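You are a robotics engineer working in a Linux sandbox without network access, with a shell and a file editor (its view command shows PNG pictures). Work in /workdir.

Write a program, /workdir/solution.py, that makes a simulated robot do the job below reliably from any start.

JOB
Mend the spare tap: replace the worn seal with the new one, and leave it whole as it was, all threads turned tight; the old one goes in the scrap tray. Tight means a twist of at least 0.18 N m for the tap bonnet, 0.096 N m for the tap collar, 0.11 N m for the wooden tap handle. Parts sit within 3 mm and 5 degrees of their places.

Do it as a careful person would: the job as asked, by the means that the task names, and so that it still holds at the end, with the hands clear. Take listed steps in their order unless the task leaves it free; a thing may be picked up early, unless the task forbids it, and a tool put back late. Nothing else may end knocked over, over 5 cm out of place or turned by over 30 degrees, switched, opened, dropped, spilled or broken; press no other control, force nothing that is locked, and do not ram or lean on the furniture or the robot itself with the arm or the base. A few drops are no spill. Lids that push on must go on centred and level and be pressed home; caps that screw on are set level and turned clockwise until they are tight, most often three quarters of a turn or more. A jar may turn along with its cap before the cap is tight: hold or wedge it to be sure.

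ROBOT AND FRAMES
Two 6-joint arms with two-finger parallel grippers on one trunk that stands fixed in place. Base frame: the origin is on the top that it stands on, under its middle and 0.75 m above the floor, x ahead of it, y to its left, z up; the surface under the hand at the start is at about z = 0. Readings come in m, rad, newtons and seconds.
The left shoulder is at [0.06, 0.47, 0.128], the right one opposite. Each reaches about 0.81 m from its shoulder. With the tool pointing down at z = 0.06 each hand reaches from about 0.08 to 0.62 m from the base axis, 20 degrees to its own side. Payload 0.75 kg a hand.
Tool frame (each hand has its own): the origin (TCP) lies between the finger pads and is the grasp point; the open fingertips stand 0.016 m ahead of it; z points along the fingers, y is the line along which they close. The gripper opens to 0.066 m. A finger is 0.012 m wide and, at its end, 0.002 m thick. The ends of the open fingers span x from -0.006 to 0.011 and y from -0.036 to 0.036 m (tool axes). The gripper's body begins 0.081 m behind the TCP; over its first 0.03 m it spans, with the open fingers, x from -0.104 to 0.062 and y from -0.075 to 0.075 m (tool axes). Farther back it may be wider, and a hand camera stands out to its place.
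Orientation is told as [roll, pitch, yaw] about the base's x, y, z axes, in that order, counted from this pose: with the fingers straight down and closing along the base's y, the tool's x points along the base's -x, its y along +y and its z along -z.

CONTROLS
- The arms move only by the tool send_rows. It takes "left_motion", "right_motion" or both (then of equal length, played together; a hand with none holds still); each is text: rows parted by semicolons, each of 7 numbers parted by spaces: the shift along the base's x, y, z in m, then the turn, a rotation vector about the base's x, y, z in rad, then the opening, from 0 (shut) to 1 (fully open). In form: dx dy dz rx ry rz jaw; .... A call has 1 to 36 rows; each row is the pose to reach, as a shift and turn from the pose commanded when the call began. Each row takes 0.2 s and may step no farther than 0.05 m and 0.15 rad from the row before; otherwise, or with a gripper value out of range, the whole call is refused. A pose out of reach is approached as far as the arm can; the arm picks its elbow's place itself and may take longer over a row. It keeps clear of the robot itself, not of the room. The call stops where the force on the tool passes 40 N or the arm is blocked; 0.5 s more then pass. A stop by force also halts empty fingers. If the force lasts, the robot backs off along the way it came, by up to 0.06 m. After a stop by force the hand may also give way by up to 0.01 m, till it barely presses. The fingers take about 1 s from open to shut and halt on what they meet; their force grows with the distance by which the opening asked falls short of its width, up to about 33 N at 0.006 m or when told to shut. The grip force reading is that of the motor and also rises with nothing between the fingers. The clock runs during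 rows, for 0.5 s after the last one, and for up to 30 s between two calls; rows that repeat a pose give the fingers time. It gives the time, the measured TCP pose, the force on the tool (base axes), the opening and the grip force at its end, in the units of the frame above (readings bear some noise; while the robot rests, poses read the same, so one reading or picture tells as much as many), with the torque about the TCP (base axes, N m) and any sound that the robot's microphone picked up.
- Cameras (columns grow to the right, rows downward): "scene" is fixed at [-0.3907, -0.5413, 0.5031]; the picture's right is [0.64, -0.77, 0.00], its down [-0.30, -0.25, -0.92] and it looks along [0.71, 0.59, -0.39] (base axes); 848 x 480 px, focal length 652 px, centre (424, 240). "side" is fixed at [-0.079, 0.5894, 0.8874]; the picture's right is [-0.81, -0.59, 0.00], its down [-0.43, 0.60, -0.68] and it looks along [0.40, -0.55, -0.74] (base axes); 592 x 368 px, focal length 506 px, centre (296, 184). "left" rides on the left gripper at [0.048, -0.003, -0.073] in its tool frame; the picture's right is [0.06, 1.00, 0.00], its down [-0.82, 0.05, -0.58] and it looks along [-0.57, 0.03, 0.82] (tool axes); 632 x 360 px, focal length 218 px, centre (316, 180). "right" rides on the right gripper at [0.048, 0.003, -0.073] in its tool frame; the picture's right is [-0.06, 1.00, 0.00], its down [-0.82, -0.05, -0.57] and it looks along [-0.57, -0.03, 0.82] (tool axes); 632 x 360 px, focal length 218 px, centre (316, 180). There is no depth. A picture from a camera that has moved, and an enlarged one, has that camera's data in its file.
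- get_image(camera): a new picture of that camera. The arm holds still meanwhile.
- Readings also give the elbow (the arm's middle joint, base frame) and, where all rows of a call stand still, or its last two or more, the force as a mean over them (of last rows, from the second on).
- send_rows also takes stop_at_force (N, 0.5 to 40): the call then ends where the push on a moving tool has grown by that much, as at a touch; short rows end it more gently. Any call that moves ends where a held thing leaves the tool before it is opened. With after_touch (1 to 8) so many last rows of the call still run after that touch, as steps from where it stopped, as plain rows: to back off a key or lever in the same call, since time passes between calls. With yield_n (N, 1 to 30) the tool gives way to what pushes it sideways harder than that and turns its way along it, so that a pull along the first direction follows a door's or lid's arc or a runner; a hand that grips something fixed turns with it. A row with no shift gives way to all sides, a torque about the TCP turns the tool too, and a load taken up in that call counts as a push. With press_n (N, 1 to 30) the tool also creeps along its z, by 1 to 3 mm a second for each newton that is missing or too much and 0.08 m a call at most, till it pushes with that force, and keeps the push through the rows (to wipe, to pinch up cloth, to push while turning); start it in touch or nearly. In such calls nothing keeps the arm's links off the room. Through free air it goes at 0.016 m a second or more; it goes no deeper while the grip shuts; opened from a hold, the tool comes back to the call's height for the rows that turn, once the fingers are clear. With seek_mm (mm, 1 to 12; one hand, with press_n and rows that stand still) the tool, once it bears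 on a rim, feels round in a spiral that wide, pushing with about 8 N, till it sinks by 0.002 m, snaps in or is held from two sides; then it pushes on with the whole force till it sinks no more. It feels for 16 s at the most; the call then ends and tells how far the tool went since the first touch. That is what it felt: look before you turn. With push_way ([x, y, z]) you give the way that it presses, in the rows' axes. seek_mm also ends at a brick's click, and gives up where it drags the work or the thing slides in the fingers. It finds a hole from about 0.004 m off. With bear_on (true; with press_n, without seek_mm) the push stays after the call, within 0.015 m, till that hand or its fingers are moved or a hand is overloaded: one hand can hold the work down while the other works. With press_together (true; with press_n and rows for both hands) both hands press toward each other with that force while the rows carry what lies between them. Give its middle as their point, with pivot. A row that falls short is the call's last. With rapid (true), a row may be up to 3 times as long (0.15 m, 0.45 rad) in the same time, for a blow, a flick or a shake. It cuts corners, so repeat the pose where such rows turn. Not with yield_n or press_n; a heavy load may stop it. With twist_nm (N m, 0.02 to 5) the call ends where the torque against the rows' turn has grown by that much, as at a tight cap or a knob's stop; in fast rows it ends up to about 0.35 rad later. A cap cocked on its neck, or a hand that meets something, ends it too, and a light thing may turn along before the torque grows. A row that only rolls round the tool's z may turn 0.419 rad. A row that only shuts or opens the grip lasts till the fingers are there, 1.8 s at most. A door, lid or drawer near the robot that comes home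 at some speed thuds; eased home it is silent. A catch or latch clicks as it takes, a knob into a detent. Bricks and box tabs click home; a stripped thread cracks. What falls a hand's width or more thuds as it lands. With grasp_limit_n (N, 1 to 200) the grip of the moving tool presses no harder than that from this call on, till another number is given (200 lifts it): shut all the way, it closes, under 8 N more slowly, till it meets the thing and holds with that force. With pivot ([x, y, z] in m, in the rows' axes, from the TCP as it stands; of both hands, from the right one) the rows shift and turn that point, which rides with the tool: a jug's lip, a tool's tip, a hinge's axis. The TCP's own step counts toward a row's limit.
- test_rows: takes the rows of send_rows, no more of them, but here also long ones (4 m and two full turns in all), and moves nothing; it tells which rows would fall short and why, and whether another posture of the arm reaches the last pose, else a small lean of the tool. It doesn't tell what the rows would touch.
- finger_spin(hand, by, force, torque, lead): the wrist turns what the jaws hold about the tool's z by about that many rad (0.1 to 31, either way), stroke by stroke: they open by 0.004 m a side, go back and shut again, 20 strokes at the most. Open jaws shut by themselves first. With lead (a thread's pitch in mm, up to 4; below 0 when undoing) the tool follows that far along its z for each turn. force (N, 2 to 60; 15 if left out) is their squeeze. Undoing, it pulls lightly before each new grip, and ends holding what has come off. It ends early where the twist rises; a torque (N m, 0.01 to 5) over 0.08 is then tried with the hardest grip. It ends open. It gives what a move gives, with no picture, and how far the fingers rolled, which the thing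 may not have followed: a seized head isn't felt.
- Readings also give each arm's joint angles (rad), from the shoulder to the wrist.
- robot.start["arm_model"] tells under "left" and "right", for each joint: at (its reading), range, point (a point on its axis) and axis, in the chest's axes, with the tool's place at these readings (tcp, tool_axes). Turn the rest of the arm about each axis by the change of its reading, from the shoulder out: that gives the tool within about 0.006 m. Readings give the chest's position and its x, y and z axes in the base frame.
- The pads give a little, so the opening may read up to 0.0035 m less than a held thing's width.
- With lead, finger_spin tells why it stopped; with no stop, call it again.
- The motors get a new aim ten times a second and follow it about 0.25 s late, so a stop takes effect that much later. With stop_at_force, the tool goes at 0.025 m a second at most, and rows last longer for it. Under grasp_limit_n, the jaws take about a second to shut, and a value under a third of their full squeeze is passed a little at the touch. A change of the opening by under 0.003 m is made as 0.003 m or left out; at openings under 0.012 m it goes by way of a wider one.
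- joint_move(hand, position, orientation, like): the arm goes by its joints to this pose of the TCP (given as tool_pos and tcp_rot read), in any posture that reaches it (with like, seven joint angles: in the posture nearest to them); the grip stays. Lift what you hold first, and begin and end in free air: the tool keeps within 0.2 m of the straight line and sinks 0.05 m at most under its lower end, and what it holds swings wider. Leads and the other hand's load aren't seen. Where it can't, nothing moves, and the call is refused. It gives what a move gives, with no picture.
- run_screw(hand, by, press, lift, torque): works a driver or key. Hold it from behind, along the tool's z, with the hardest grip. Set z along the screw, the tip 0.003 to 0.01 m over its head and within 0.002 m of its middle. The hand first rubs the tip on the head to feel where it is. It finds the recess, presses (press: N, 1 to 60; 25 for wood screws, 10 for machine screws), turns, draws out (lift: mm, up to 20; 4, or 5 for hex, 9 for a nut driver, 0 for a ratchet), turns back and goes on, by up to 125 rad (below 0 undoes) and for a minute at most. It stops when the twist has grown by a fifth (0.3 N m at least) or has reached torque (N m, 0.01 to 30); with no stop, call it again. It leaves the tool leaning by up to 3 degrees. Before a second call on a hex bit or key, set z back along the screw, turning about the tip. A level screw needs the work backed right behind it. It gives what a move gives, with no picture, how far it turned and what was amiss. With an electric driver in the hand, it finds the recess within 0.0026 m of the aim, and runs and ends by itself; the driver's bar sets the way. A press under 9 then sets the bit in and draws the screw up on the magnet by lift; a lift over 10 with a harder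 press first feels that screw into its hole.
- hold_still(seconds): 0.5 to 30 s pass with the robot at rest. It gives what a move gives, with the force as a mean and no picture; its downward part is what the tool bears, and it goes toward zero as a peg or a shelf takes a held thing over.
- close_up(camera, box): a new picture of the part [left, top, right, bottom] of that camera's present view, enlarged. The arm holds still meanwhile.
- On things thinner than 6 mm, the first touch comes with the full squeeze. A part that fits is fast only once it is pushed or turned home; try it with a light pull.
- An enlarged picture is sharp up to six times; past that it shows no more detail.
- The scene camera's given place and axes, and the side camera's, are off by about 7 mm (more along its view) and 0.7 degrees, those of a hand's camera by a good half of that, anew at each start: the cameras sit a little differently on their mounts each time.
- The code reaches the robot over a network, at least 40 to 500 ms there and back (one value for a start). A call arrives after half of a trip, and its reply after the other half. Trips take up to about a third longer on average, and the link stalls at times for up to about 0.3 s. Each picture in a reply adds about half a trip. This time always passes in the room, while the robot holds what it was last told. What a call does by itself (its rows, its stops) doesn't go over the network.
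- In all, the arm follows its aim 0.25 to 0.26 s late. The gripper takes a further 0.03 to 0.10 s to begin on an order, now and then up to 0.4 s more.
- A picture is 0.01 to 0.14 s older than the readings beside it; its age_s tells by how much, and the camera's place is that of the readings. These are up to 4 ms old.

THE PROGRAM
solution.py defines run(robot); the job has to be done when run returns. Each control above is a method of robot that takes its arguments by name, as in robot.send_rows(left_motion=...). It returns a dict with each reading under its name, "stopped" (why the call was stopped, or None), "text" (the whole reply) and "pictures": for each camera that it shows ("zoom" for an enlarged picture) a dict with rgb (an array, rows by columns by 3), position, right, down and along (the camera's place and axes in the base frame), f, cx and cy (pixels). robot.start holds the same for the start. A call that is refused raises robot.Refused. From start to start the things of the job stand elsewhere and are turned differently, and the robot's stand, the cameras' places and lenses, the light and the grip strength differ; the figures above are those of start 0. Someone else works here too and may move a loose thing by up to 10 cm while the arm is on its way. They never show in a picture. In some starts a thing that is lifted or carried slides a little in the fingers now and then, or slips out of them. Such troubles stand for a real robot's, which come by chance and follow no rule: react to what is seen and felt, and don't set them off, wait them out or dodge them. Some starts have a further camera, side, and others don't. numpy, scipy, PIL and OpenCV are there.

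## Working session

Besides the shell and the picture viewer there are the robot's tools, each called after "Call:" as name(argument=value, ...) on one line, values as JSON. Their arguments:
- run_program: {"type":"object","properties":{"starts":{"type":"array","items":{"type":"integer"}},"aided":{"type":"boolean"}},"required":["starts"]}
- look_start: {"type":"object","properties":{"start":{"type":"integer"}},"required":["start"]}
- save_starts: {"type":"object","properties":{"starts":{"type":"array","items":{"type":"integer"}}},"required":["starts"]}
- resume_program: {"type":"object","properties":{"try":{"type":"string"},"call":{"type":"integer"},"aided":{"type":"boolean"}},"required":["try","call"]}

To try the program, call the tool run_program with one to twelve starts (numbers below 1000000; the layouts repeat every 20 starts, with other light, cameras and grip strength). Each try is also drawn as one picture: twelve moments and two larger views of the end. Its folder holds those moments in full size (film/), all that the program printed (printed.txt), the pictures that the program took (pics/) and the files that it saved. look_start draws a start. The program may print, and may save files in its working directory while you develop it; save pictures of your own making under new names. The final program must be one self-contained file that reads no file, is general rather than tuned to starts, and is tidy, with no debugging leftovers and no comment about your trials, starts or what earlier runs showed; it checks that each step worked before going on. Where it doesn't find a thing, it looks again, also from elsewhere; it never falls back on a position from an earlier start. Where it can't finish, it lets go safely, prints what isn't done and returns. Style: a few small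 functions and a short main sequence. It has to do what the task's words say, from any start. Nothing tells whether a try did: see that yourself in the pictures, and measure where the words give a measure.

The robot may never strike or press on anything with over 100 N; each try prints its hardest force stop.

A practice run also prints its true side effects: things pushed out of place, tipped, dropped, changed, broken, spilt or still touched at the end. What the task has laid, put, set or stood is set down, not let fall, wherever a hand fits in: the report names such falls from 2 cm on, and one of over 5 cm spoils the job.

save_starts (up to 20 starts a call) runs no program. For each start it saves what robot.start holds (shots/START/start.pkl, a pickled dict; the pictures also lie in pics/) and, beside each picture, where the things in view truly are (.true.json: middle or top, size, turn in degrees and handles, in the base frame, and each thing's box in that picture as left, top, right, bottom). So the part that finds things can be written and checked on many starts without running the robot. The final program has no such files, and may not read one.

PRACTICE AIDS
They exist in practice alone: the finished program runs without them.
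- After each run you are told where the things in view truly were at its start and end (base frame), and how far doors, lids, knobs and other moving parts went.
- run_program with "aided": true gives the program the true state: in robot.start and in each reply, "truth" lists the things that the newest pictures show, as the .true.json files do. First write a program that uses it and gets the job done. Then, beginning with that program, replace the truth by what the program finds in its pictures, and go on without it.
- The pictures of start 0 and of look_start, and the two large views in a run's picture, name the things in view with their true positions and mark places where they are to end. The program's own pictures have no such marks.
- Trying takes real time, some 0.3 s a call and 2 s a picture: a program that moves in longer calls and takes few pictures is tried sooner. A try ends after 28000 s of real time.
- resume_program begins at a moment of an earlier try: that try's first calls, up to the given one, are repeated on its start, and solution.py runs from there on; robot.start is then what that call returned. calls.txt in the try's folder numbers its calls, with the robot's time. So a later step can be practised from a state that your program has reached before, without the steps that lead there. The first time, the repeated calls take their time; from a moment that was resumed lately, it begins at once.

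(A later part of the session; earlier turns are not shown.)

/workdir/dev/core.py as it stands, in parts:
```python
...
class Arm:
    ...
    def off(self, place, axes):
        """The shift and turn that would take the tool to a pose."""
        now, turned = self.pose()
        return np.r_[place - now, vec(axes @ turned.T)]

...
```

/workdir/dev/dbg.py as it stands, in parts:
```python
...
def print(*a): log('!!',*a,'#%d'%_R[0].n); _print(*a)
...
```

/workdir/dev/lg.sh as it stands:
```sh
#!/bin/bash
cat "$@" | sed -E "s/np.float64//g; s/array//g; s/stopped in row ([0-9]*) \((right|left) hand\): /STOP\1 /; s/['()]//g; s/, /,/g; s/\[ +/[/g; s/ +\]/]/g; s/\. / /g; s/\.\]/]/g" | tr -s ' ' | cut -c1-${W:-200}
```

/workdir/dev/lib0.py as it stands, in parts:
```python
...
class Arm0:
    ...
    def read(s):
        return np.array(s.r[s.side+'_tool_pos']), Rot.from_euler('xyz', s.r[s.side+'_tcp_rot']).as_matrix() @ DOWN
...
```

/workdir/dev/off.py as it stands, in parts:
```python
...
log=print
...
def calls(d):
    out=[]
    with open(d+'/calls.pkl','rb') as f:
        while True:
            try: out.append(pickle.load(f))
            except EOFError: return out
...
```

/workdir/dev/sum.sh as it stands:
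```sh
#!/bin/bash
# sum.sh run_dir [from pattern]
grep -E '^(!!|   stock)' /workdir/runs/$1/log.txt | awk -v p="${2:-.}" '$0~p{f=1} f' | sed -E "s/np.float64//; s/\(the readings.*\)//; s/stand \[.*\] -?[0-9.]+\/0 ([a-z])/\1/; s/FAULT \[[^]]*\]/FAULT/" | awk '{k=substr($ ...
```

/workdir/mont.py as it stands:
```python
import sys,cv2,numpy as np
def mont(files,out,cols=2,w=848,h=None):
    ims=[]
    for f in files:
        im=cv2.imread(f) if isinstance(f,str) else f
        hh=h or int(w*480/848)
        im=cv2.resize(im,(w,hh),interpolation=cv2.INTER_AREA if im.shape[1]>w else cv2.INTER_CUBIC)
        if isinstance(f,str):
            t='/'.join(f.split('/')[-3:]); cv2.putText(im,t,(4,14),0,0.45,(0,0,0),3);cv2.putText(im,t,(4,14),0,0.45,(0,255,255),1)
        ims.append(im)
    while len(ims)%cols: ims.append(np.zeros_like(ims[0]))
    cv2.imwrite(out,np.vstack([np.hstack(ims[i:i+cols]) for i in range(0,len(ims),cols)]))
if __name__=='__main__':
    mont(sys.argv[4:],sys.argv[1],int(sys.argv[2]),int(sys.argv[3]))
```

View /tmp/m.jpg

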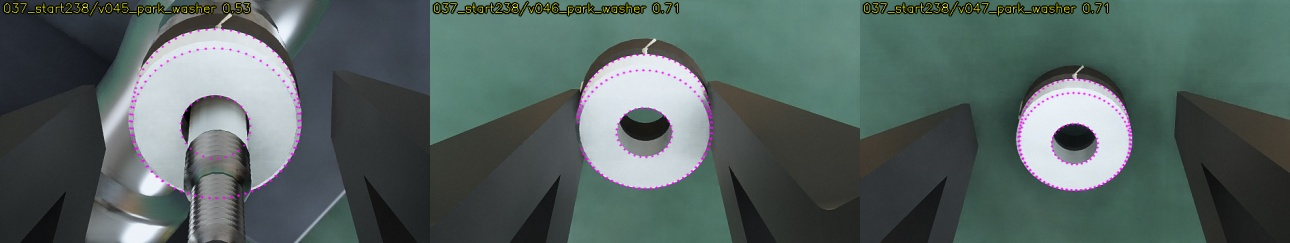

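```bash
cd /workdir && dev/sum.sh 037_start254 . 8; n=$(grep -m1 -o "passed its limit.*#[0-9]*" runs/037_start254/log.txt | grep -o "[0-9]*$" | tail -1); grep "^!! bonnet" runs/037_start254/log.txt | grep -o "#[0-9]*"; W=170 dev/lg.sh runs/037_start254/log.txt | grep -B22 -m1 "^!! bonnet: the force" | cut -c1-150; echo; W=170 dev/lg.sh runs/037_start231/log.txt | grep -B46 -m1 "^!! collar: it is not" | grep -v "settle<centre\|relax\|grip<" | cut -c1-140; dev/sum.sh 037_start231 "collar" 4
```

```text
 stock 5 handle [325,-18,193] -145.0/0
 stock 1 worn [325,-19,115] -145.0/0
!! bonnet: the force on the tool passed its limit at 40 N #670
 stock 2 bonnet [346,-537,11] 59.0/0
!! bonnet: not seen where it should be #752
 stock 2 bonnet [291,-520,11] 50.0/0
#670
#752
 slide<lower_on<mount #649 p [331.5 -20.7 177.7] t [0 0] gap 31.5 F [-0.1 0.6 -0.5] T -0.01 q6 -2.49 
 slide<lower_on<mount #650 p [331.7 -20.6 175.2] t [0 0] gap 31.5 F [1.2 1.5 1.7] T -0.04 q6 -2.49 
 slide<lower_on<mount #651 p [333.2 -21.4 173] t [-0 -0.1] gap 31.5 F [1.7 2.8 0.8] T 0.0 q6 -2.49 
 slide<lower_on<mount #652 p [332.9 -21.6 170.9] t [-0.2 -0.2] gap 31.5 F [2.8 5.1 1.8] T -0.03 q6 -2.50 
 slide<lower_on<mount #653 p [332 -20.8 164.8] t [-0.3 -0.2] gap 31.5 F [4.3 7.3 0.6] T 0.04 q6 -2.50 
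 slide<lower_on<mount #654 p [331.7 -21.6 163.3] t [0.1 0.2] gap 31.5 F [1.2 1.8 -0.7] T -0.01 q6 -2.49 
 slide<lower_on<mount #655 p [332.2 -20.8 163.5] t [0.4 0.3] gap 31.5 F [-2.5 -3.9 -1.9] T 0.0 q6 -2.49 
 slide<lower_on<mount #656 p [333.1 -19.1 162.7] t [0.3 0.2] gap 31.5 F [-3.6 -5.7 -3.5] T 0.0 q6 -2.49 
 slide<lower_on<mount #657 p [332.9 -19.1 162.6] t [0.2 0.2] gap 31.5 F [2.3 3.8 0.3] T 0.02 q6 -2.49 
 slide<lower_on<mount #658 p [332.1 -20.6 159.2] t [-0.1 -0.2] gap 31.5 F [3.9 6.2 0] T -0.02 q6 -2.49 
 slide<lower_on<mount #659 p [331.8 -21 155.7] t [-0.1 -0.3] gap 31.5 F [2.2 4.6 -0.4] T 0.03 q6 -2.49 
 slide<lower_on<mount #660 p [331.9 -20.4 151.5] t [-0.1 -0.1] gap 31.5 F [5 6.9 -0.3] T 0.0 q6 -2.49 
 slide<lower_on<mount #661 p [332 -20.5 149.1] t [-0 -0.1] gap 31.5 F [4.4 7.4 1.1] T -0.01 q6 -2.50 
 slide<lower_on<mount #662 p [331.8 -21.1 146.5] t [-0 0.2] gap 31.5 F [4.4 7.4 0.9] T 0.02 q6 -2.49 
 slide<lower_on<mount #663 p [331.2 -21.5 145.9] t [-0.2 0.3] gap 31.5 F [1 1.9 0.5] T 0.06 q6 -2.49 
 slide<lower_on<mount #664 p [331.9 -21.7 145.9] t [0.1 0.2] gap 31.5 F [-0.6 -2.4 -0.1] T 0.02 q6 -2.49 
 slide<lower_on<mount #665 p [332.2 -21.5 143.7] t [0.1 -0.1] gap 31.5 F [-2.9 -3.3 -2.1] T 0.02 q6 -2.49 
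 slide<lower_on<mount #666 p [332.3 -20.7 138] t [-0.2 -0.4] gap 31.5 F [-3.1 -4 -2.7] T 0.03 q6 -2.49 
 slide<lower_on<mount #667 p [331.8 -19.7 133.6] t [-0.1 -0.3] gap 31.7 F [4.4 8.5 1.4] T 0.01 q6 -2.49 
 slide<lower_on<mount #668 p [331.8 -19.6 133.6] t [-0.1 -0.3] gap 31.5 F [5 9.1 -3.1] T 0.02 q6 -2.49 
 slide<lower_on<mount #669 p [331.5 -21.2 136.2] t [0.1 0.3] gap 31.5 F [5.5 10.1 0.6] T 0.01 q6 -2.49 
 roll<turn_in<screw_on #670 p [331.3 -20.6 133.7] t [0.2 0.7] gap 31.5 F [0.4 2.2 0.5] T -0.01 q6 -2.49 STOP4 the force on the tool passed its limit 
!! bonnet: the force on the tool passed its limit at 40 N the readings are from after the stop #670

 fit v120 centre [152.2 -146.7 135.8] d [0.4 -0.1 1.7] s 0.82 tool [3.9 -0.6 16.4] 
 roll<turn_in<screw_on #830 p [153.2 -150.1 150.3] t [0.5 1.2] gap 22.0 F [-1.1 -4.8 4.6] T 0.02 q6 2.48 
 roll<screw_on<mount #832 p [149.9 -146.6 149.4] t [-0.1 0.2] gap 34.0 F [1.6 2.5 0.4] T 0.01 q6 -2.48 
 fit v121 centre [152.2 -146.8 134.4] d [0 -0 -0.4] s 0.80 tool [3.4 -1.4 18.3] 
 roll<turn_in<screw_on #841 p [151.9 -142.5 152.3] t [-0.8 1.4] gap 22.0 F [2.4 4.6 3.7] T 0.01 q6 -0.28 
 roll<turn_in<screw_on #842 p [154.8 -148.6 151.4] t [0.6 1.4] gap 22.0 F [-0.1 -2 9.1] T 0.06 q6 1.98 
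 roll<turn_in<screw_on #843 p [153.3 -150.1 151] t [0.7 1] gap 22.0 F [0.3 0.3 6.5] T 0.01 q6 2.51 
 roll<screw_on<mount #845 p [148.8 -148.9 147.9] t [-0.2 -0.6] gap 34.0 F [0.9 0.5 0] T -0.01 q6 -2.48 
 fit v122 centre [152.2 -146.7 134.1] d [-0 0.1 0.7] s 0.79 tool [2.2 -0.2 17.8] 
 roll<turn_in<screw_on #856 p [152 -143.7 150.8] t [-0.6 2.2] gap 22.0 F [-1.5 -5.1 10.5] T 0.03 q6 -0.28 
 roll<turn_in<screw_on #857 p [154.9 -146.3 150.2] t [0.2 2.4] gap 22.1 F [-0.6 0.9 3.2] T -0.13 q6 1.15 STOP25 the torque grew by the amoun
 turn_in<screw_on<mount #858 p [154.9 -146.3 150.2] t [0.2 2.4] gap 22.1 F [1 0.8 2.6] T -0.04 q6 1.15 
 turn_in<screw_on<mount #859 p [154.9 -146.3 150.2] t [0.1 2.4] gap 22.1 F [0.3 0.5 3.3] T 0.17 q6 1.15 
 turn_in<screw_on<mount #860 p [154.9 -146.4 150.2] t [0.2 2.3] gap 22.1 F [-0.1 0.8 -0.6] T 0.18 q6 1.17 
 turn_in<screw_on<mount #861 p [154.9 -146.5 150.2] t [0.2 2.3] gap 22.1 F [-1.2 -0.2 -0.2] T 0.19 q6 1.20 
 turn_in<screw_on<mount #862 p [154.9 -146.5 150.1] t [0.2 2.3] gap 22.1 F [0.4 -0.8 1.2] T 0.19 q6 1.22 
 turn_in<screw_on<mount #863 p [154.9 -146.6 150.1] t [0.2 2.3] gap 22.1 F [0.1 -1.1 -0.7] T 0.19 q6 1.25 
 turn_in<screw_on<mount #864 p [154.9 -146.5 150.1] t [0.3 2.2] gap 22.1 F [0.2 -0.4 4.9] T 0.2 q6 1.28 
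 turn_in<screw_on<mount #865 p [154.8 -146.6 150.1] t [0.4 2.2] gap 22.1 F [-1.2 -3.6 2.8] T 0.16 q6 1.31 
 turn_in<screw_on<mount #866 p [154.8 -146.7 150.1] t [0.4 2.1] gap 22.1 F [-0.2 -1.4 -0.4] T 0.26 q6 1.32 
 fit v123 mount [152 -146.1 133.6] d [0.1 0.5 2.3] s 0.74 tool [2.7 -1.1 16.4] 
!! collar: it is not down on its seat #868
!! collar: it is not down on its seat #868
 stock 4 collar [149,-143,140] -35.0/0
```

```bash
cd /workdir && python3 - <<'EOF'
exec(open('/workdir/dev/off.py').read())
import re
C=calls('runs/037_start254')
for n,k,kw,r in C:
    if n==670: print({a:b[:260] if isinstance(b,str) else b for a,b in kw.items()}); print(r['text'][:900]); print(r['clock']-last)
    if 'clock' in r: last=r['clock']
def num(s): return np.array([float(x) for x in re.findall(r'-?[\d.]+',s)])
D={}
for d in sorted(glob.glob('runs/03[1-7]_*')):
    try: T=open(d+'/log.txt').read()
    except: continue
    lev=[]
    for st,seat in (('park_handle',146),('park_collar',134),('park_bonnet',106)):
        m=re.search(r'fit v\d+ (?:approach|inspect) \[(.*?)\].*\n(?: \. (?!grip<clasp).*\n)* \. grip<clasp',T.split('== '+st)[1]) if '== '+st in T else None
        m2=re.search(r'fit v\d+ centre \[(.*?)\]',T.split('== '+st)[1]) if '== '+st in T else None
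        lev.append((num(m[1])[2]-seat if m else np.nan,num(m2[1])[2]-seat if m2 else np.nan))
    ms=[]
    for st,seat in (('mount_seal',112),('mount_washer',118),('mount_bonnet',106),('mount_collar',134),('mount_handle',146)):
        m=re.findall(r'fit v\d+ mount \[(.*?)\] d \[(.*?)\]',T.split('== '+st)[1].split('\n==')[0]) if '== '+st in T else None
        ms.append((num(m[0][0])[2]-seat,num(m[0][1])[2]) if m else (np.nan,np.nan))
    if not np.isnan(np.r_[np.ravel(lev),np.ravel(ms)]).any(): D[d[-12:]]=(np.array(lev),np.array(ms))
L=np.array([v[0] for v in D.values()]); M=np.array([v[1] for v in D.values()])
ref=M[:,2:,0].mean(1)
print(len(L),'hover-ref',(L[...,0]-ref[:,None]).mean(0).round(1),(L[...,0]-ref[:,None]).std(0).round(1),'centre-ref',(L[...,1]-ref[:,None]).mean(0).round(1),(L[...,1]-ref[:,None]).std(0).round(1))
print('mount dz mean',M[...,1].mean(0).round(1),'sd',M[...,1].std(0).round(1),'max',M[...,1].max(0))
print(D['037_start231'][0].T)
EOF
```

```text
{'right_motion': '0.00000 0.00000 0.00000 -0.00000 0.00000 -0.00000 0.00000; 0.00000 0.00000 0.00000 -0.00000 0.00000 -0.00000 0.00000; 0.00000 0.00000 0.00000 -0.00000 0.00000 -0.00000 0.00000; -0.00020 0.00097 0.00001 -0.00259 0.00145 -0.29357 0.00000; -0.00011 0.00196 0.0000', 'press_n': 5, 'twist_nm': 0.1}
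clock: 787.1
left_tool_pos: [0.2773, 0.4771, 0.3229]
left_tcp_rot: [0.038, 0.019, 0.056]
left_force: [-0.1, -0.2, -1.1]
left_torque: [0.0, 0.01, 0.04]
left_finger_gap: 0.0418
left_grasp_force: 0.1
left_joint angles: [0.002, -0.403, 0.0, 1.651, -0.038, 1.915, 0.045]
left_elbow: [-0.0032, 0.47, 0.4272]
right_tool_pos: [0.3258, -0.0269, 0.1318]
right_tcp_rot: [0.012, -0.033, -2.768]
right_force: [0.4, 2.2, 0.5]
right_torque: [-0.05, 0.07, -0.01]
right_finger_gap: 0.0315
right_grasp_force: 32.8
right_joint angles: [1.026, 0.623, 0.0, 0.967, 0.009, 1.585, -2.489]
right_elbow: [0.1759, -0.2788, 0.337]
right joints allow a turn about the tool's z of: [5.411, -0.524]
chest position: [0.0001, -0.0002, 0.1279]
chest axes: [[1.0, 0.0, 0.0], [0.0, 1.0, 0.0], [0.0, 0.0, 1.0]]
stops so far: 1, the hardest at 40 N
stopped in row 4 (right hand): the force on the tool passed its limit at 40 N (the readin
1.3000000000000682
32 hover-ref [-0.4  0.1  0.2] [0.4 0.5 0.4] centre-ref [ 0.   0.2 -0.3] [0.2 0.5 0.2]
mount dz mean [0.  0.  0.4 0.6 0.5] sd [0.  0.  0.5 0.5 0.4] max [0.  0.  1.8 2.3 1.3]
[[-2.7 -1.1 -1.2]
 [-0.9 -1.1 -1.3]]
```

```bash
cd /workdir; ls; ls dev; cat dev/job.py
```

```text
dev
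mont.py
pics
runs
shots
solution.py
start0
tools_starts.py
ba.py
ba2.py
ba3.py
build.sh
c.py
calib.py
core.py
dbg.py
emb.sh
exp.py
f.sh
fault.py
final.sh
job.py
lg.sh
lib0.py
maps.py
moves.py
off.py
old
res.py
stances.py
steps
sum.sh
sv.py
vision.py


# The things

@dataclass(eq=False)
class Part:
    """Shape is a turned profile and its visible rims, in mm. Seat is the height of its foot on the tap, grasp that of the
    fingertips over its foot, room the opening that passes it freely, twist the torque that counts as tight, and bore the
    radius of a rim that only its underside has."""
    name: str
    shape: tuple
    seat: float
    grasp: float
    width: float
    room: float
    thread: float = 0.0
    pitch: float = 0.0
    twist: float = 0.0
    bore: float = 0.0


RING = [(11.25, 0), (11.25, 5.6), (10.95, 6)], [(10.95, 6), (4.6, 6)]
TAP = ([(10, 96), (10, 104), (10.8, 104), (10.8, 111), (10.3, 112), (3.75, 112), (3.75, 130), (4, 130), (4, 138),
        (3, 139.5), (3, 150.8), (2, 152)], [(10.3, 112), (2, 152)])
WORN = Part("worn seal", RING, 0.112, 0.002, 0.0225, 0.042)
SEAL = Part("new seal", RING, 0.112, 0.0015, 0.0225, 0.042)
WASHER = Part("washer", RING, 0.118, 0.001, 0.0225, 0.042)
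BONNET = Part("bonnet", ([(16.7, 0), (16.7, 17), (15.8, 18), (16, 21), (15.3, 22)], [(15.3, 22), (4.75, 22), (16.7, 0), (12.9, 0)]),
              0.106, 0.004, 0.034, 0.052, thread=0.0045, pitch=0.0015, twist=0.18, bore=0.0129)
COLLAR = Part("collar", ([(11.7, 0), (11.7, 11), (11.25, 12)], [(11.25, 12), (4.4, 12), (11.7, 0), (5.4, 0)]),
              0.134, 0.002, 0.024, 0.044, thread=0.00375, pitch=0.00125, twist=0.096, bore=0.0054)
HANDLE = Part("handle", ([(9.6, 0), (9.6, 12), (10.05, 20), (11.6, 40), (13.4, 60), (14.5, 72), (15, 80), (13.8, 87), (7.9, 93)],
                         [(7.9, 93), (9.6, 12)]), 0.146, 0.024, 0.029, 0.064, thread=0.0045, pitch=0.001, twist=0.11)
# Edges of the tap's body and of the plate that carries it; x points from the stem to that plate.
STAND = wire([(61, -40, 11), (61, -23, 100), (45, -12, 85), (-30, -11, 85), (-42, -6, 52), (-42, 6, 52), (-30, 11, 85), (45, 12, 85),
              (50, 23, 100), (50, 40, 11), (50, -40, 11), (50, -23, 100), (50, -12, 110), (50, 12, 110), (61, 23, 100), (61, 40, 11)])
# Boxes round the shut hand, open to the rear: least and greatest x, greatest y and z in the tool's frame.
HAND = np.array([(-8, 14, 6, 16), (-17, 22, 14, -8), (-25, 30, 21, -28), (0, 62, 12, -45), (-35, 30, 76, -76), (-116, 0, 23, -104)]) / 1000
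STEM_TOP, TRAVEL, HIGH = 0.152, 0.205, 0.3      # heights of the bare stem, for carrying, and for clearing the whole tap
STROKE = 2.5                                    # how far the wrist rolls to either side
FRICTION = 0.05                                 # what the wrist's own friction adds to the torque reading
SEEN, FOUND, SURE = 0.2, 0.28, 0.32             # scores that an outline must reach
ATTEMPTS = 10


class Worker(Arm):
    """An arm with what it knows of the things, in its own frame. The list of parts on the tap is shared."""

    def __init__(self, robot, side, stack):
        super().__init__(robot, side)
        self.stack = stack
        self.places = {}            # foot and axes of each part that has been set down
        self.tap = self.facing = self.tray = None
        self.level = np.inf         # height of the table under the tap
        self.first = self.ground = self.red = None
        self.held = None            # foot and axes of the part in the hand, in the tool's frame
        self.near = None            # where the hand was when the present step last went wrong
        self.attempt = 0
        self.tried = []             # closing directions that have failed on the present part


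def stacked(parts):
    """The shape of the tap with these parts on it."""
    profile, rims = TAP
    for part in parts:
        own, own_rims = ([(r, z + 1000 * part.seat) for r, z in points] for points in part.shape)
        (_, low), (_, high) = own[0], own[-1]
        radii, heights = np.transpose(profile)
        below = [p for p in profile if p[1] < low] + [(np.interp(low - 0.01, heights, radii), low)]
        above = [p for p in profile if p[1] > high]
        profile = below + own + [(np.interp(high + 0.01, heights, radii), high)] * bool(above) + above
        rims = rims + own_rims
    return profile, rims


def on_stem(arm, foot):
    return norm((foot - arm.tap)[:2]) < 0.04 and 0.09 < (foot - arm.tap)[2] < STEM_TOP + 0.02


def lying(own):
    return abs(own[2, 2]) < 0.95


def tipped(yaw, tilt=np.pi / 2):
    return rot(yaw * UP) @ rot([0, tilt, 0])


def rest_on(part, place, own):
    """The foot of a part that rests with its middle over a place."""
    half = half_way(part.shape)
    return place + (part.width / 2 * norm(own[:2, 2]) + half * abs(own[2, 2])) * UP - half * own[:, 2]


# Moving about

def yaw_of(axes):
    return np.arctan2(-axes[0, 1], axes[1, 1])


def level(arm):
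    return upright(yaw_of(arm.pose()[1]))


def tilted(yaw, lean):
    return rot(-lean * heading(yaw + np.pi / 2)) @ upright(yaw)


def drawn_back(place, axes):
    """Where a leaning hand gets to when it backs out along its fingers."""
    return place - np.clip(TRAVEL - place[2], 0, 0.12) * axes[:, 2] * (axes[2, 2] > -0.99)


def follow(arm, poses):
    for pose in poses:
        if norm(arm.off(*pose)) > 0.015:
            arm.go(*pose)


def rise(arm):
    """Back out, go up to the height for travelling and unwind the wrist."""
    place, axes = arm.pose()
    back = drawn_back(place, axes)
    follow(arm, [(back, axes), (at(back, max(back[2], TRAVEL)), axes)])
    if abs(arm.wrist()) > 1 and axes[2, 2] < -0.99:
        arm.roll(0)


def route(arm, place, axes):
    """Poses that swing round close to the shoulder, reach out, and come in along the fingers."""
    now, height, end = arm.pose()[0], max(place[2], TRAVEL), drawn_back(place, axes)
    poses = [(at(end, height), axes), (end, axes), (place, axes)]
    if abs(arm.bearing(now) - arm.bearing(place)) < 0.3 and norm(arm.off(place, axes)[3:]) < 1:
        return poses
    return [(at(arm.shoulder + 0.25 * heading(angle), height), upright(angle)) for angle in map(arm.bearing, (now, place))] + poses


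def travel(arm, place, axes):
    rise(arm)
    follow(arm, route(arm, place, axes))


def home(arm):
    travel(arm, at(arm.shoulder + [0.22, 0, 0], HIGH + 0.02), upright(0))


def slide(arm, place, axes, step=0.004, way=UP, slack=0.003):
    """Go along a straight way in short corrected steps, to its end or to a stop within some slack of it."""
    for _ in range(40):
        twist = arm.off(place, axes)
        far = twist[:3] @ way
        blocked = arm.blocked(far * way)
        if abs(far) < (slack if blocked else 0.001):
            return
        if blocked:
            break
        twist[:3] += (np.clip(far, -step, step) - far) * way
        arm.nudge(twist, lean=0)
    raise Trouble("something is in the way")


def strain(arm, place, axes):
    """How hard it is for the arm to get to a pose: too far off, too close, or with the tool in line with the forearm."""
    wrist, back = np.array([place, drawn_back(place, axes)]) - 0.2 * axes[:, 2] - arm.shoulder
    slope = np.arcsin(unit(wrist)[2]) - np.arccos(min(norm(wrist) / 0.606, 1))
    forearm = np.cos(slope) * unit(at(wrist, 0)) + np.sin(slope) * UP
    beyond = max(norm(wrist) - 0.55, norm(back) - 0.55, 0.16 - norm(wrist), 0)
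    return 100 * beyond + 3 * max(0.4 - np.arccos(forearm @ axes[:, 2]), 0)


def obstacles(arm, stem=True):
    """Points along the tap, its stand and the parts that have been set down."""
    points = [arm.tap + STAND @ arm.facing.T, arm.tap + wire([(0, 0, 70), (0, 0, 148 if stem else 110)])]
    for part, (foot, own) in arm.places.items():
        points.append(np.linspace(foot, foot + 2 * half_way(part.shape) * own[:, 2], 6))
    return np.concatenate(points)


def crowding(points, part, place, axes):
    """A cost that grows as the hand, coming in along its fingers to a pose, gets near some points."""
    (x, y, z), (back, front, side, ahead) = ((points - place) @ axes).T[..., None], HAND.T
    gap = np.max([back - x, x - front, abs(y) - side - part.room / 2 * (ahead > -0.04), z - ahead], 0).min()
    return 100 * max(0.022 - gap, 0) if gap > 0.002 else np.inf


def cheapest(arm, options):
    """Of some options (cost, tool axes, places to go to), the axes and places of the cheapest that the arm can follow."""
    rise(arm)
    for cost, axes, places in sorted(options, key=lambda option: option[0])[:150]:
        if cost < np.inf and arm.reaches(route(arm, places[0], axes) + [(place, axes) for place in places[1:]]):
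            return axes, places
    raise Trouble("the hand cannot get there")


# Finding things

def enlarged(arm, shape, guess, span, own=STANDING):
    radii, heights = np.transpose(shape[0]) / 1000
    return arm.look(guess + heights[:, None] * own[:, 2], radii.max() + span)


def sight(arm, shape, guess, span=0.004, depth=0.0, own=STANDING, earlier=()):
    """Where a shape is near a guess, from an enlarged picture."""
    place, _, score = fit([enlarged(arm, shape, guess, span, own), *earlier], shape, guess, [span, span, depth], own)
    if score < SEEN:
        raise Trouble("not seen where it should be")
    return place


def overlook(arm, shape, guess, span):
    """Two enlarged pictures of a place, from high up and from two sides. After a failure the sides change."""
    target, views = guess + half_way(shape) * UP, []
    reach, bearing = max(norm((target - arm.shoulder)[:2]) - 0.15, 0.2), arm.sign * min(arm.sign * arm.bearing(target), 1.25)
    for side in np.array([-0.06, 0.06]) + arm.sign * (0, 0, -0.12, 0.1)[arm.attempt % 4]:
        eye = at(arm.shoulder + reach * heading(bearing + side / max(reach, 0.3)), HIGH + 0.01)
        along = unit(target - 0.015 * heading(bearing) - eye)
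        across = unit(np.cross(heading(bearing), along))
        arm.go(eye, np.c_[np.cross(across, along), across, along])
        views.append(enlarged(arm, shape, guess, span))
    return views


def colour_fits(arm, view, part, foot, own=STANDING):
    """Set against the table, the collar and handle are brownish; of the rings, one is red, one light and one dark."""
    rim = 0.0102 * heading(np.linspace(0, 2 * np.pi, 40)) @ own.T + foot + (half_way(part.shape) - 0.0015) * own[:, 2]
    colours, table = sample(view.rgb, view.pixel(rim)[None])[0], table_colour(arm, arm.ground)
    red, brown = np.percentile((tint(colours) - tint(table)) @ [[1, 1], [-1, 0], [0, -1]], 80, axis=0)
    light = np.percentile(colours[:, 1], 60) > min(1.12 * table[1], 235)
    if part.thread:
        return (brown > 0.55) == (part is not BONNET)
    return part is (SEAL if red > 0.44 else WASHER if light else WORN)


def find_tap(arm, part):
    """Find the tap and, if a step has gone wrong, see whether the part is on it."""
    rest = [other for other in arm.stack if other is not part]
    for guess in [arm.tap] * (arm.tap is not None) + dark_plates(arm, arm.ground):
        views = overlook(arm, stacked(rest + [part]), guess, 0.035)
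        place, _, score = max((fit(views, stacked(parts), guess, [0.035, 0.035, 0.006]) for parts in (rest, rest + [part])),
                              key=lambda found: found[2])
        if score > FOUND - 0.02:
            seat = place + (part.seat + part.thread / 2) * UP
            foot, _, score = fit(views, part.shape, seat, [0.002, 0.002, 0.006 + part.thread / 2])
            on = score > FOUND and abs(foot - seat)[2] < 0.003 + part.thread / 2 and colour_fits(arm, views[0], part, foot)
            if arm.near is not None:
                arm.stack[:] = rest + [part] * bool(on)
            return at(place, place[2] if np.isinf(arm.level) else arm.level)
    raise Trouble("the tap is not to be seen")


def upside_down(views, part, foot):
    """Whether a part whose foot would be uppermost shows the rim of its underside there."""
    rim = foot + part.bore * heading(np.linspace(0, 2 * np.pi, 60))
    return np.mean([wire_match(view, edge_field(view, 0.9), rim) for view in views]) > 0.27


def standing(views, part, middle, span):
    """Foot, axes and score of a part that stands on either of its ends with its middle near a place."""
    half = half_way(part.shape)
    upward = fit(views, part.shape, middle - half * UP, span)
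    downward = fit(views, part.shape, middle + half * UP, span, DOWN) if part.bore else None
    return downward if downward and downward[2] > upward[2] - 0.1 and upside_down(views, part, downward[0]) else upward


def stance(views, part, guess, span):
    """Foot, axes and score of a part that rests near a place: standing, on its head, on its side or propped up."""
    foot, own, score = standing(views, part, guess + (0.012 + half_way(part.shape)) * UP, [span, span, 0.016])
    if score > 0.6:
        return foot, own, score
    tilts = [np.pi / 2] if part is HANDLE else [np.pi / 2, 1.0, 0.5]
    sides = [tipped(yaw, tilt) for yaw in np.linspace(0, 2 * np.pi, 24, endpoint=False) for tilt in tilts]
    fits = [fit(views, part.shape, rest_on(part, guess + 0.005 * UP, side), [span, span, 0.009], side, 0.1) for side in sides]
    place, side, _ = max(fits, key=lambda pose: pose[2])
    place, side, match = fit(views, part.shape, place, [0.002] * 3, side, 0.1)
    return (place, side, match - 0.1) if match - 0.1 > score else (foot, own, score)


def find_loose(arm, part):
    """Look closely at the small things that are new on the table, or red, and at the stem, till one shows the part."""
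    score = arm.red if part is SEAL else new_specks(arm.first, arm.ground, 0.4 * part.width)
    for place, _ in arm.places.values():
        score = score * (away(place) > 0.022)
    if part is not WORN and arm.tray is not None:
        score = score * (away(arm.tray.mean(0)) > 0.09)
    if arm.near is not None:
        score = score * (0.1 * arm.attempt + np.exp(-away(arm.near) / 0.12))
    guesses = [(guess, max(0.02, 1.2 * half_way(part.shape))) for guess in peaks(score * (away(arm.shoulder) < 0.68), 5)]
    if arm.near is not None:
        guesses += [(at(arm.near, 0), 0.05), (arm.tap + 0.125 * UP, 0.012)]
    best = None, None, SURE + 0.04
    home(arm)
    for guess, span in guesses:
        views = overlook(arm, part.shape, guess, span + half_way(part.shape))
        foot, own, match = stance(views, part, guess, span)
        if match > best[2] and colour_fits(arm, views[0], part, foot, own):
            best = foot, own, match
        if best[2] > 0.55:
            break
    if best[0] is None:
        raise Trouble("not found")
    return best[:2]


def take_stock(arm, part):
    """Map the arm's half of the table, and forget where the part was unless it is on the tap."""
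    shots = sweep(arm)
    if arm.first is None:
        calibrate(arm, shots)
    views = [arm.view(*shot) for shot in shots]
    arm.ground, arm.red = ground_map(views, 0.006), red_specks(views)
< truncated lines 346-398 >
...5) if part is WORN else [0]
    elif lying(own):
        turns = np.angle(complex(*own[:2, 2]) * np.array([1, -1]) / np.exp(1j * bearing)).clip(-2.85, 2.85)
    tips = FINGERTIPS + [(x, side * (part.room / 2 + y), 0) for x in (-0.006, 0.006) for y in (-0.003, 0.004) for side in (-1, 1)]
    for turn, lean, side in itertools.product(turns, leans, (1, -1)):
        axes = tilted(bearing + turn, lean)
        places = stations(arm, part, foot, axes, own, side)
        cost = 0.05 * abs(turn) + 0.5 * abs(askew(axes.T @ own)) + strain(arm, places[2] + 0.05 * UP, axes)
        cost += sum(0.25 * ((side * axes[:, 1] @ old + 1) / 2) ** 6 + 0.25 * (axes[:, 1] @ old) ** 8 for old in arm.tried)
        if part not in arm.stack:
            cost += max(crowding(points, part, place, axes) for place in (places[0], places[2], places[2] + 0.012 * UP))
            cost += (under(free, places[2] + tips @ axes.T) == 0).mean() + 0.1 * (under(free, places[2][None] - 0.1 * axes.T) == 0).mean()
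        yield cost, axes, places


def centre(arm, part, foot, axes, own):
    """Bring the open fingers round a part, and return where it is."""
    for _ in range(4):
        arm.settle(grasp_place(part, foot, axes, own), axes, within=0.0009)
        foot = sight(arm, part.shape, foot, 0.004, 0.002 if part.thread else 0, own)
        if norm(arm.off(grasp_place(part, foot, axes, own), axes)[:3] * [1, 1, 0.6]) < 0.0013:
            break
    return foot


def clasp(arm, part, foot, axes, own=STANDING):
    """Centre the fingers on a part and shut them; afresh if the hand has crept up or down meanwhile."""
    for _ in range(3):
        arm.grip(part.width + 0.01)
        foot = centre(arm, part, foot, axes, own)
        arm.grip(0)
        if lying(own) or abs(arm.off(grasp_place(part, foot, axes, own), axes)[2]) < (0.004 if part.thread else 0.002):
            break
    arm.relax()
    place, axes = arm.pose()
    arm.held = (foot - place) @ axes, axes.T @ own
    return foot


def inspect(arm, part, foot, own):
    """Choose how to take a part and look at it from two places. Returns its pose, and the hand's axes and stations."""
    mounted = part in arm.stack
    axes, places = cheapest(arm, grasps(arm, part, foot, own))
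    _, hover, grasp = places - foot
    arm.tried.append(axes[:, 1] * np.copysign(1, (places[0] - places[1]) @ axes[:, 1] + 1e-6))
    arm.grip(part.room)
    travel(arm, places[0], axes)
    if mounted:
        foot = sight(arm, stacked(arm.stack), arm.tap, 0.028, 0.008) + part.seat * UP
    foot = sight(arm, part.shape, foot, 0.003 if mounted else 0.014, 0.006, own)
    aside = enlarged(arm, part.shape, foot, 0.004, own)
    arm.go(foot + hover, axes)
    views = [enlarged(arm, part.shape, foot, 0.005, own), aside]
    if mounted or lying(own):
        foot, own, score = fit(views, part.shape, foot, [0.005] * 3, own)
    else:
        foot, own, score = standing(views, part, foot + half_way(part.shape) * own[:, 2], [0.005] * 3)
    if score < (SEEN if mounted else SURE):
        raise Trouble("not seen where it should be")
    return foot, own, axes, hover, grasp


def approach(arm, part, foot, expected):
    """Bring the open fingers round a part; by another way if it turns out to stand on its other end."""
    for _ in range(3):
        foot, own, axes, hover, grasp = inspect(arm, part, foot, expected)
        if own[:, 2] @ expected[:, 2] > 0:
            break
        expected = own
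    else:
        raise Trouble("it is not clear which end is up")
    from_side = part is HANDLE and not lying(own)
    arm.settle(foot + at(hover, grasp[2] if from_side else hover[2]), axes, within=0.002)
    if from_side or part in arm.stack:
        arm.go(foot + grasp, axes, pace=0.015)
    else:
        slide(arm, foot + grasp - 0.002 * axes[:, 2], axes, 0.007, axes[:, 2], 0.008 if lying(own) else 0.003)
    return foot, own, axes


def comes_away(arm):
    """Whether the held part follows a light pull."""
    height = arm.pose()[0][2]
    arm.send([np.zeros(6)] * 14, press_n=2, push_way=[0, 0, 1])
    return arm.pose()[0][2] > height + 0.0015


def unscrew(arm, part, foot):
    """Turn a part off stroke by stroke. The push on it keeps the loose stand from sliding."""
    lead, risen = part.pitch * STROKE / np.pi, foot[2] - part.seat - arm.tap[2]
    for stroke in range(1, 12):
        arm.grip(part.width + 0.01)
        arm.roll(STROKE, about=FINGERTIPS[0])
        foot = clasp(arm, part, foot, level(arm)) + lead * UP
        arm.roll(-STROKE, about=FINGERTIPS[0], wait=3, press_n=6)
        if risen + stroke * lead > part.thread and comes_away(arm):
            return
    raise Trouble("it does not come off")


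def lift_off(arm, part, axes):
    """Draw the held part up till it is clear of the stem."""
    place, now = arm.pose()
    slide(arm, at(place, max(resting_place(arm, part, arm.tap + (STEM_TOP + 0.008) * UP, now)[2], place[2])), axes)


def locate(arm, part):
    if part in arm.stack:
        return arm.tap + part.seat * UP, STANDING
    return arm.places.pop(part, None) or find_loose(arm, part)


def pick(arm, part, foot, own):
    """Take a part off the tap, or up from where it lies."""
    mounted = part in arm.stack
    foot, own, axes = approach(arm, part, foot, own)
    if mounted and part.thread:
        arm.level = min(arm.level, foot[2] - part.seat)
        arm.tap = at(foot, arm.level)
        unscrew(arm, part, foot)
        axes = level(arm)
    else:
        foot = clasp(arm, part, foot, axes, own)
    if mounted or on_stem(arm, foot):
        lift_off(arm, part, axes)
    else:
        slide(arm, grasp_place(part, foot, axes, own) + 0.012 * UP, axes)
    if mounted:
        arm.stack.remove(part)
    arm.tried.clear()


# Putting parts down

def in_hand(arm, part):
    """See how the part sits between the fingers now. The handle, if it lay on its side, may have swung round them."""
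    place, axes = arm.pose()
    foot, own = place + axes @ arm.held[0], axes @ arm.held[1]
    view, angles = enlarged(arm, part.shape, foot, 0.008, own), [0]
    if part is HANDLE and abs(askew(arm.held[1])) > 0.3:
        angles = np.linspace(-0.45, 0.45, 7)
    fits = [fit([view], part.shape, place + swing @ (foot - place), [0.007] * 3, swing @ own, 0.04 * (part is HANDLE))
            for swing in rot(np.outer(angles, axes[:, 1]))]
    foot, own, score = max(fits, key=lambda found: found[2])
    if score > FOUND:
        arm.held = (foot - place) @ axes, axes.T @ own
    return score > FOUND


def touch_down(arm):
    """Lower the hand till a second light push gets it no farther."""
    for _ in range(4):
        height = arm.pose()[0][2]
        arm.shift(-0.026 * UP, pace=0.002, stop_at_force=5)
        if arm.pose()[0][2] > height - 0.0015:
            return


def righting_lean(arm, part):
    """The lean of the tool at which the held part, let go, settles on its foot; or else on its side, as a first half turn."""
    tilt, slack = askew(arm.held[1]), max(np.arctan2(part.width / 2, half_way(part.shape)) - 0.5, 0)
    lean = tilt - np.clip(tilt, -slack, slack)
    if part is HANDLE or -0.65 < lean < 0.85:
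        return lean, True
    return np.clip(tilt - np.sign(tilt) * np.pi / 2, -0.6, 0.8), False


def resting_place(arm, part, spot, axes):
    """Where the TCP is when the held part touches down at a spot."""
    (radii, heights), slope = np.transpose(part.shape[0]) / 1000, (axes @ arm.held[1])[2, 2]
    return spot + (radii * np.sqrt(max(1 - slope ** 2, 0)) - heights * slope).max() * UP - axes @ arm.held[0]


def landings(arm, part, spot):
    """The ways to set the held part down at a spot, with their costs."""
    points = obstacles(arm)
    for turn in np.linspace(-2.8, 2.8, 29):
        axes = tilted(arm.bearing(spot) + turn, righting_lean(arm, part)[0])
        place = resting_place(arm, part, spot, axes)
        yield 0.05 * abs(turn) + strain(arm, place, axes) + crowding(points, part, place, axes), axes, [place + 0.04 * UP, place]


def set_down(arm, part, spot):
    """Set the held part down at a spot, and return its foot and axes as they are seen then."""
    axes, places = cheapest(arm, landings(arm, part, spot))
    travel(arm, places[0], axes)
    in_hand(arm, part)
    lean, stands = righting_lean(arm, part)
    axes = tilted(yaw_of(axes), lean)
    if part is HANDLE:
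        axes = rot(np.cross(axes @ arm.held[1][:, 2], UP)) @ axes
    arm.settle(resting_place(arm, part, spot, axes) + 0.012 * UP, axes, within=0.002)
    touch_down(arm)
    place, axes = arm.pose()
    if (place - resting_place(arm, part, spot, axes))[2] > 0.009:
        raise Trouble("something lies where it was to go")
    arm.grip(part.width + 0.014)
    arm.grip(part.room)
    length = axes @ arm.held[1][:, 2]
    own = STANDING if stands else tipped(np.arctan2(length[1], length[0]))
    middle = at(place + axes @ arm.held[0] + half_way(part.shape) * length, spot[2])
    return sight(arm, part.shape, rest_on(part, middle, own), 0.014, 0.007, own), own


def park(arm, part):
    arm.places[part] = set_down(arm, part, free_spot(arm, part))


def check_tray(arm, place, radius):
    """From over a place in the tray, no bare table may show round it."""
    travel(arm, at(place, TRAVEL), upright(arm.bearing(place)))
    view, points = arm.look(), place + radius * heading(np.linspace(0, 2 * np.pi, 60))
    colours = sample(view.rgb, view.pixel(points)[None])[0]
    if (bare(colours, table_colour(arm, arm.ground)) & view.shows(points)).mean() > 0.1:
        raise Trouble("the tray is not where it was")


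def in_tray(arm, place):
    return cv2.pointPolygonTest(arm.tray[:, :2].astype(np.float32), place[:2], True) > 0.01


def scrap(arm, part):
    middle = arm.tray.mean(0)
    check_tray(arm, middle, 0.04)
    check_tray(arm, set_down(arm, part, middle)[0], 0.02)


def lower_on(arm, part):
    """Thread the held part over the stem, down to its seat or to where its thread begins."""
    over, bearing = arm.tap + (STEM_TOP + 0.01) * UP, arm.bearing(arm.tap)
    travel(arm, grasp_place(part, over + 0.01 * UP, upright(bearing)) - 0.04 * heading(bearing), upright(bearing))
    arm.roll(-STROKE)
    axes, shape = level(arm), stacked(arm.stack)
    arm.settle(grasp_place(part, over, axes) - 0.022 * axes[:, 0], axes, within=0.002)
    arm.tap = sight(arm, shape, sight(arm, shape, arm.tap, 0.016), 0.002)
    if not in_hand(arm, part) or abs(askew(arm.held[1])) > 0.07:
        raise Trouble("it has turned in the fingers")
    held = axes @ arm.held[0]
    arm.settle(arm.tap + (STEM_TOP + 0.008) * UP - held, axes, within=0.002)
    arm.settle(arm.tap + (STEM_TOP + 0.003) * UP - held, axes, within=0.0005)
    end = arm.tap + (part.seat + part.thread + 0.001) * UP - held
    try:
        slide(arm, end, axes, 0.003)
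    except Trouble:
        if not arm.holds():
            raise
        arm.send([np.zeros(6)] * 2, press_n=5, seek_mm=2)
        slide(arm, at(arm.pose()[0], end[2]), axes, 0.003)


def turn_in(arm, part, pace):
    """One clockwise stroke under a light push. True once the part resists with well over its twist, or with
    enough of it while the fingers slip."""
    while arm.wrist() < STROKE - 0.1:
        arm.roll(min(arm.wrist() + 32 * pace, STROKE), pace=pace, about=FINGERTIPS[0], wait=3, press_n=5, twist_nm=0.1)
        twists = []
        while (twists or arm.stopped) and len(twists) < 14 and arm.wrist() < STROKE + 0.3:
            arm.send([np.r_[0, 0, 0, 0.025 * arm.aim]])
            twists.append((arm.get("torque")[2] - FRICTION) / part.twist)
            if len(twists) > 2 and np.mean(twists[-3:]) > 1.5 or len(twists) == 14 and np.mean(twists[-6:]) > 1.15:
                return True
    return False


def screw_on(arm, part):
    lead, foot = part.pitch * STROKE / np.pi, arm.tap + (part.seat + part.thread) * UP
    for stroke in range(1, 10):
        if turn_in(arm, part, 0.3 if (stroke + 1) * lead < part.thread else 0.07):
            return
        if stroke == 1 and comes_away(arm):
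            raise Trouble("its thread does not take")
        arm.grip(part.width + 0.01)
        arm.roll(-STROKE, about=FINGERTIPS[0])
        foot = clasp(arm, part, foot - lead * UP, level(arm))
    raise Trouble("it does not get tight")


def mount(arm, part):
    for _ in range(3):
        if abs(askew(arm.held[1])) > 0.07:
            park(arm, part)
            pick(arm, part, *locate(arm, part))
    lower_on(arm, part)
    if part.thread:
        screw_on(arm, part)
    arm.grip(part.width + 0.014)
    seat = arm.tap + part.seat * UP
    if sight(arm, part.shape, seat, depth=part.thread)[2] > seat[2] + 0.002:
        raise Trouble("it is not down on its seat")
    arm.stack.append(part)
    arm.grip(part.room)


# The job

def let_go(arm, part):
    """Empty the hand: what is fast on the tap stays there, anything else is set down. Then draw the arm back."""
    if arm.holds():
        place, axes = arm.pose()
        if not on_stem(arm, place + axes @ FINGERTIPS - part.grasp * UP):
            park(arm, part)
        elif comes_away(arm):
            lift_off(arm, part, axes)
            park(arm, part)
    arm.grip(part.room)
    home(arm)


def persist(arm, step, part):
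    """Carry a step out; if it goes wrong, empty the hand, see where everything is now, and begin it again."""
    arm.near = None
    for arm.attempt in range(ATTEMPTS):
        try:
            if arm.attempt:
                let_go(arm, part)
            if arm.attempt or arm.first is None:
                take_stock(arm, part)
            foot, own = locate(arm, part)
            if step is not scrap or not in_tray(arm, foot):
                pick(arm, part, foot, own)
                step(arm, part)
            return True
        except (Trouble, arm.robot.Refused) as trouble:
            print(f"{part.name}: {trouble}")
            if arm.pose()[0][2] < HIGH - 0.04:
                arm.near = arm.pose()[0]
    return False


def finish(arm, part):
    """Get an arm out of the way with an empty hand."""
    for _ in range(3):
        try:
            return let_go(arm, part)
        except (Trouble, arm.robot.Refused) as trouble:
            print(f"{arm.side} arm: {trouble}")


def run(robot):
    stack = [WORN, WASHER, BONNET, COLLAR, HANDLE]
    left, right = Worker(robot, "left", stack), Worker(robot, "right", stack)
    steps = [(right, park, part) for part in (HANDLE, COLLAR, BONNET, WASHER)] + [(left, scrap, WORN)]
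    steps += [(right, mount, part) for part in (SEAL, WASHER, BONNET, COLLAR, HANDLE)]
    finish(left, WORN)
    finish(right, HANDLE)
    while steps:
        arm, step, part = steps[0]
        left.tap, right.tray = right.tap, left.tray
        if not persist(arm, step, part):
            print("Not done:", "; ".join(f"{step.__name__} the {part.name}" for _, step, part in steps))
            return finish(arm, part)
        steps.pop(0)
        if not steps or steps[0][0] is not arm:
            finish(arm, part)
```

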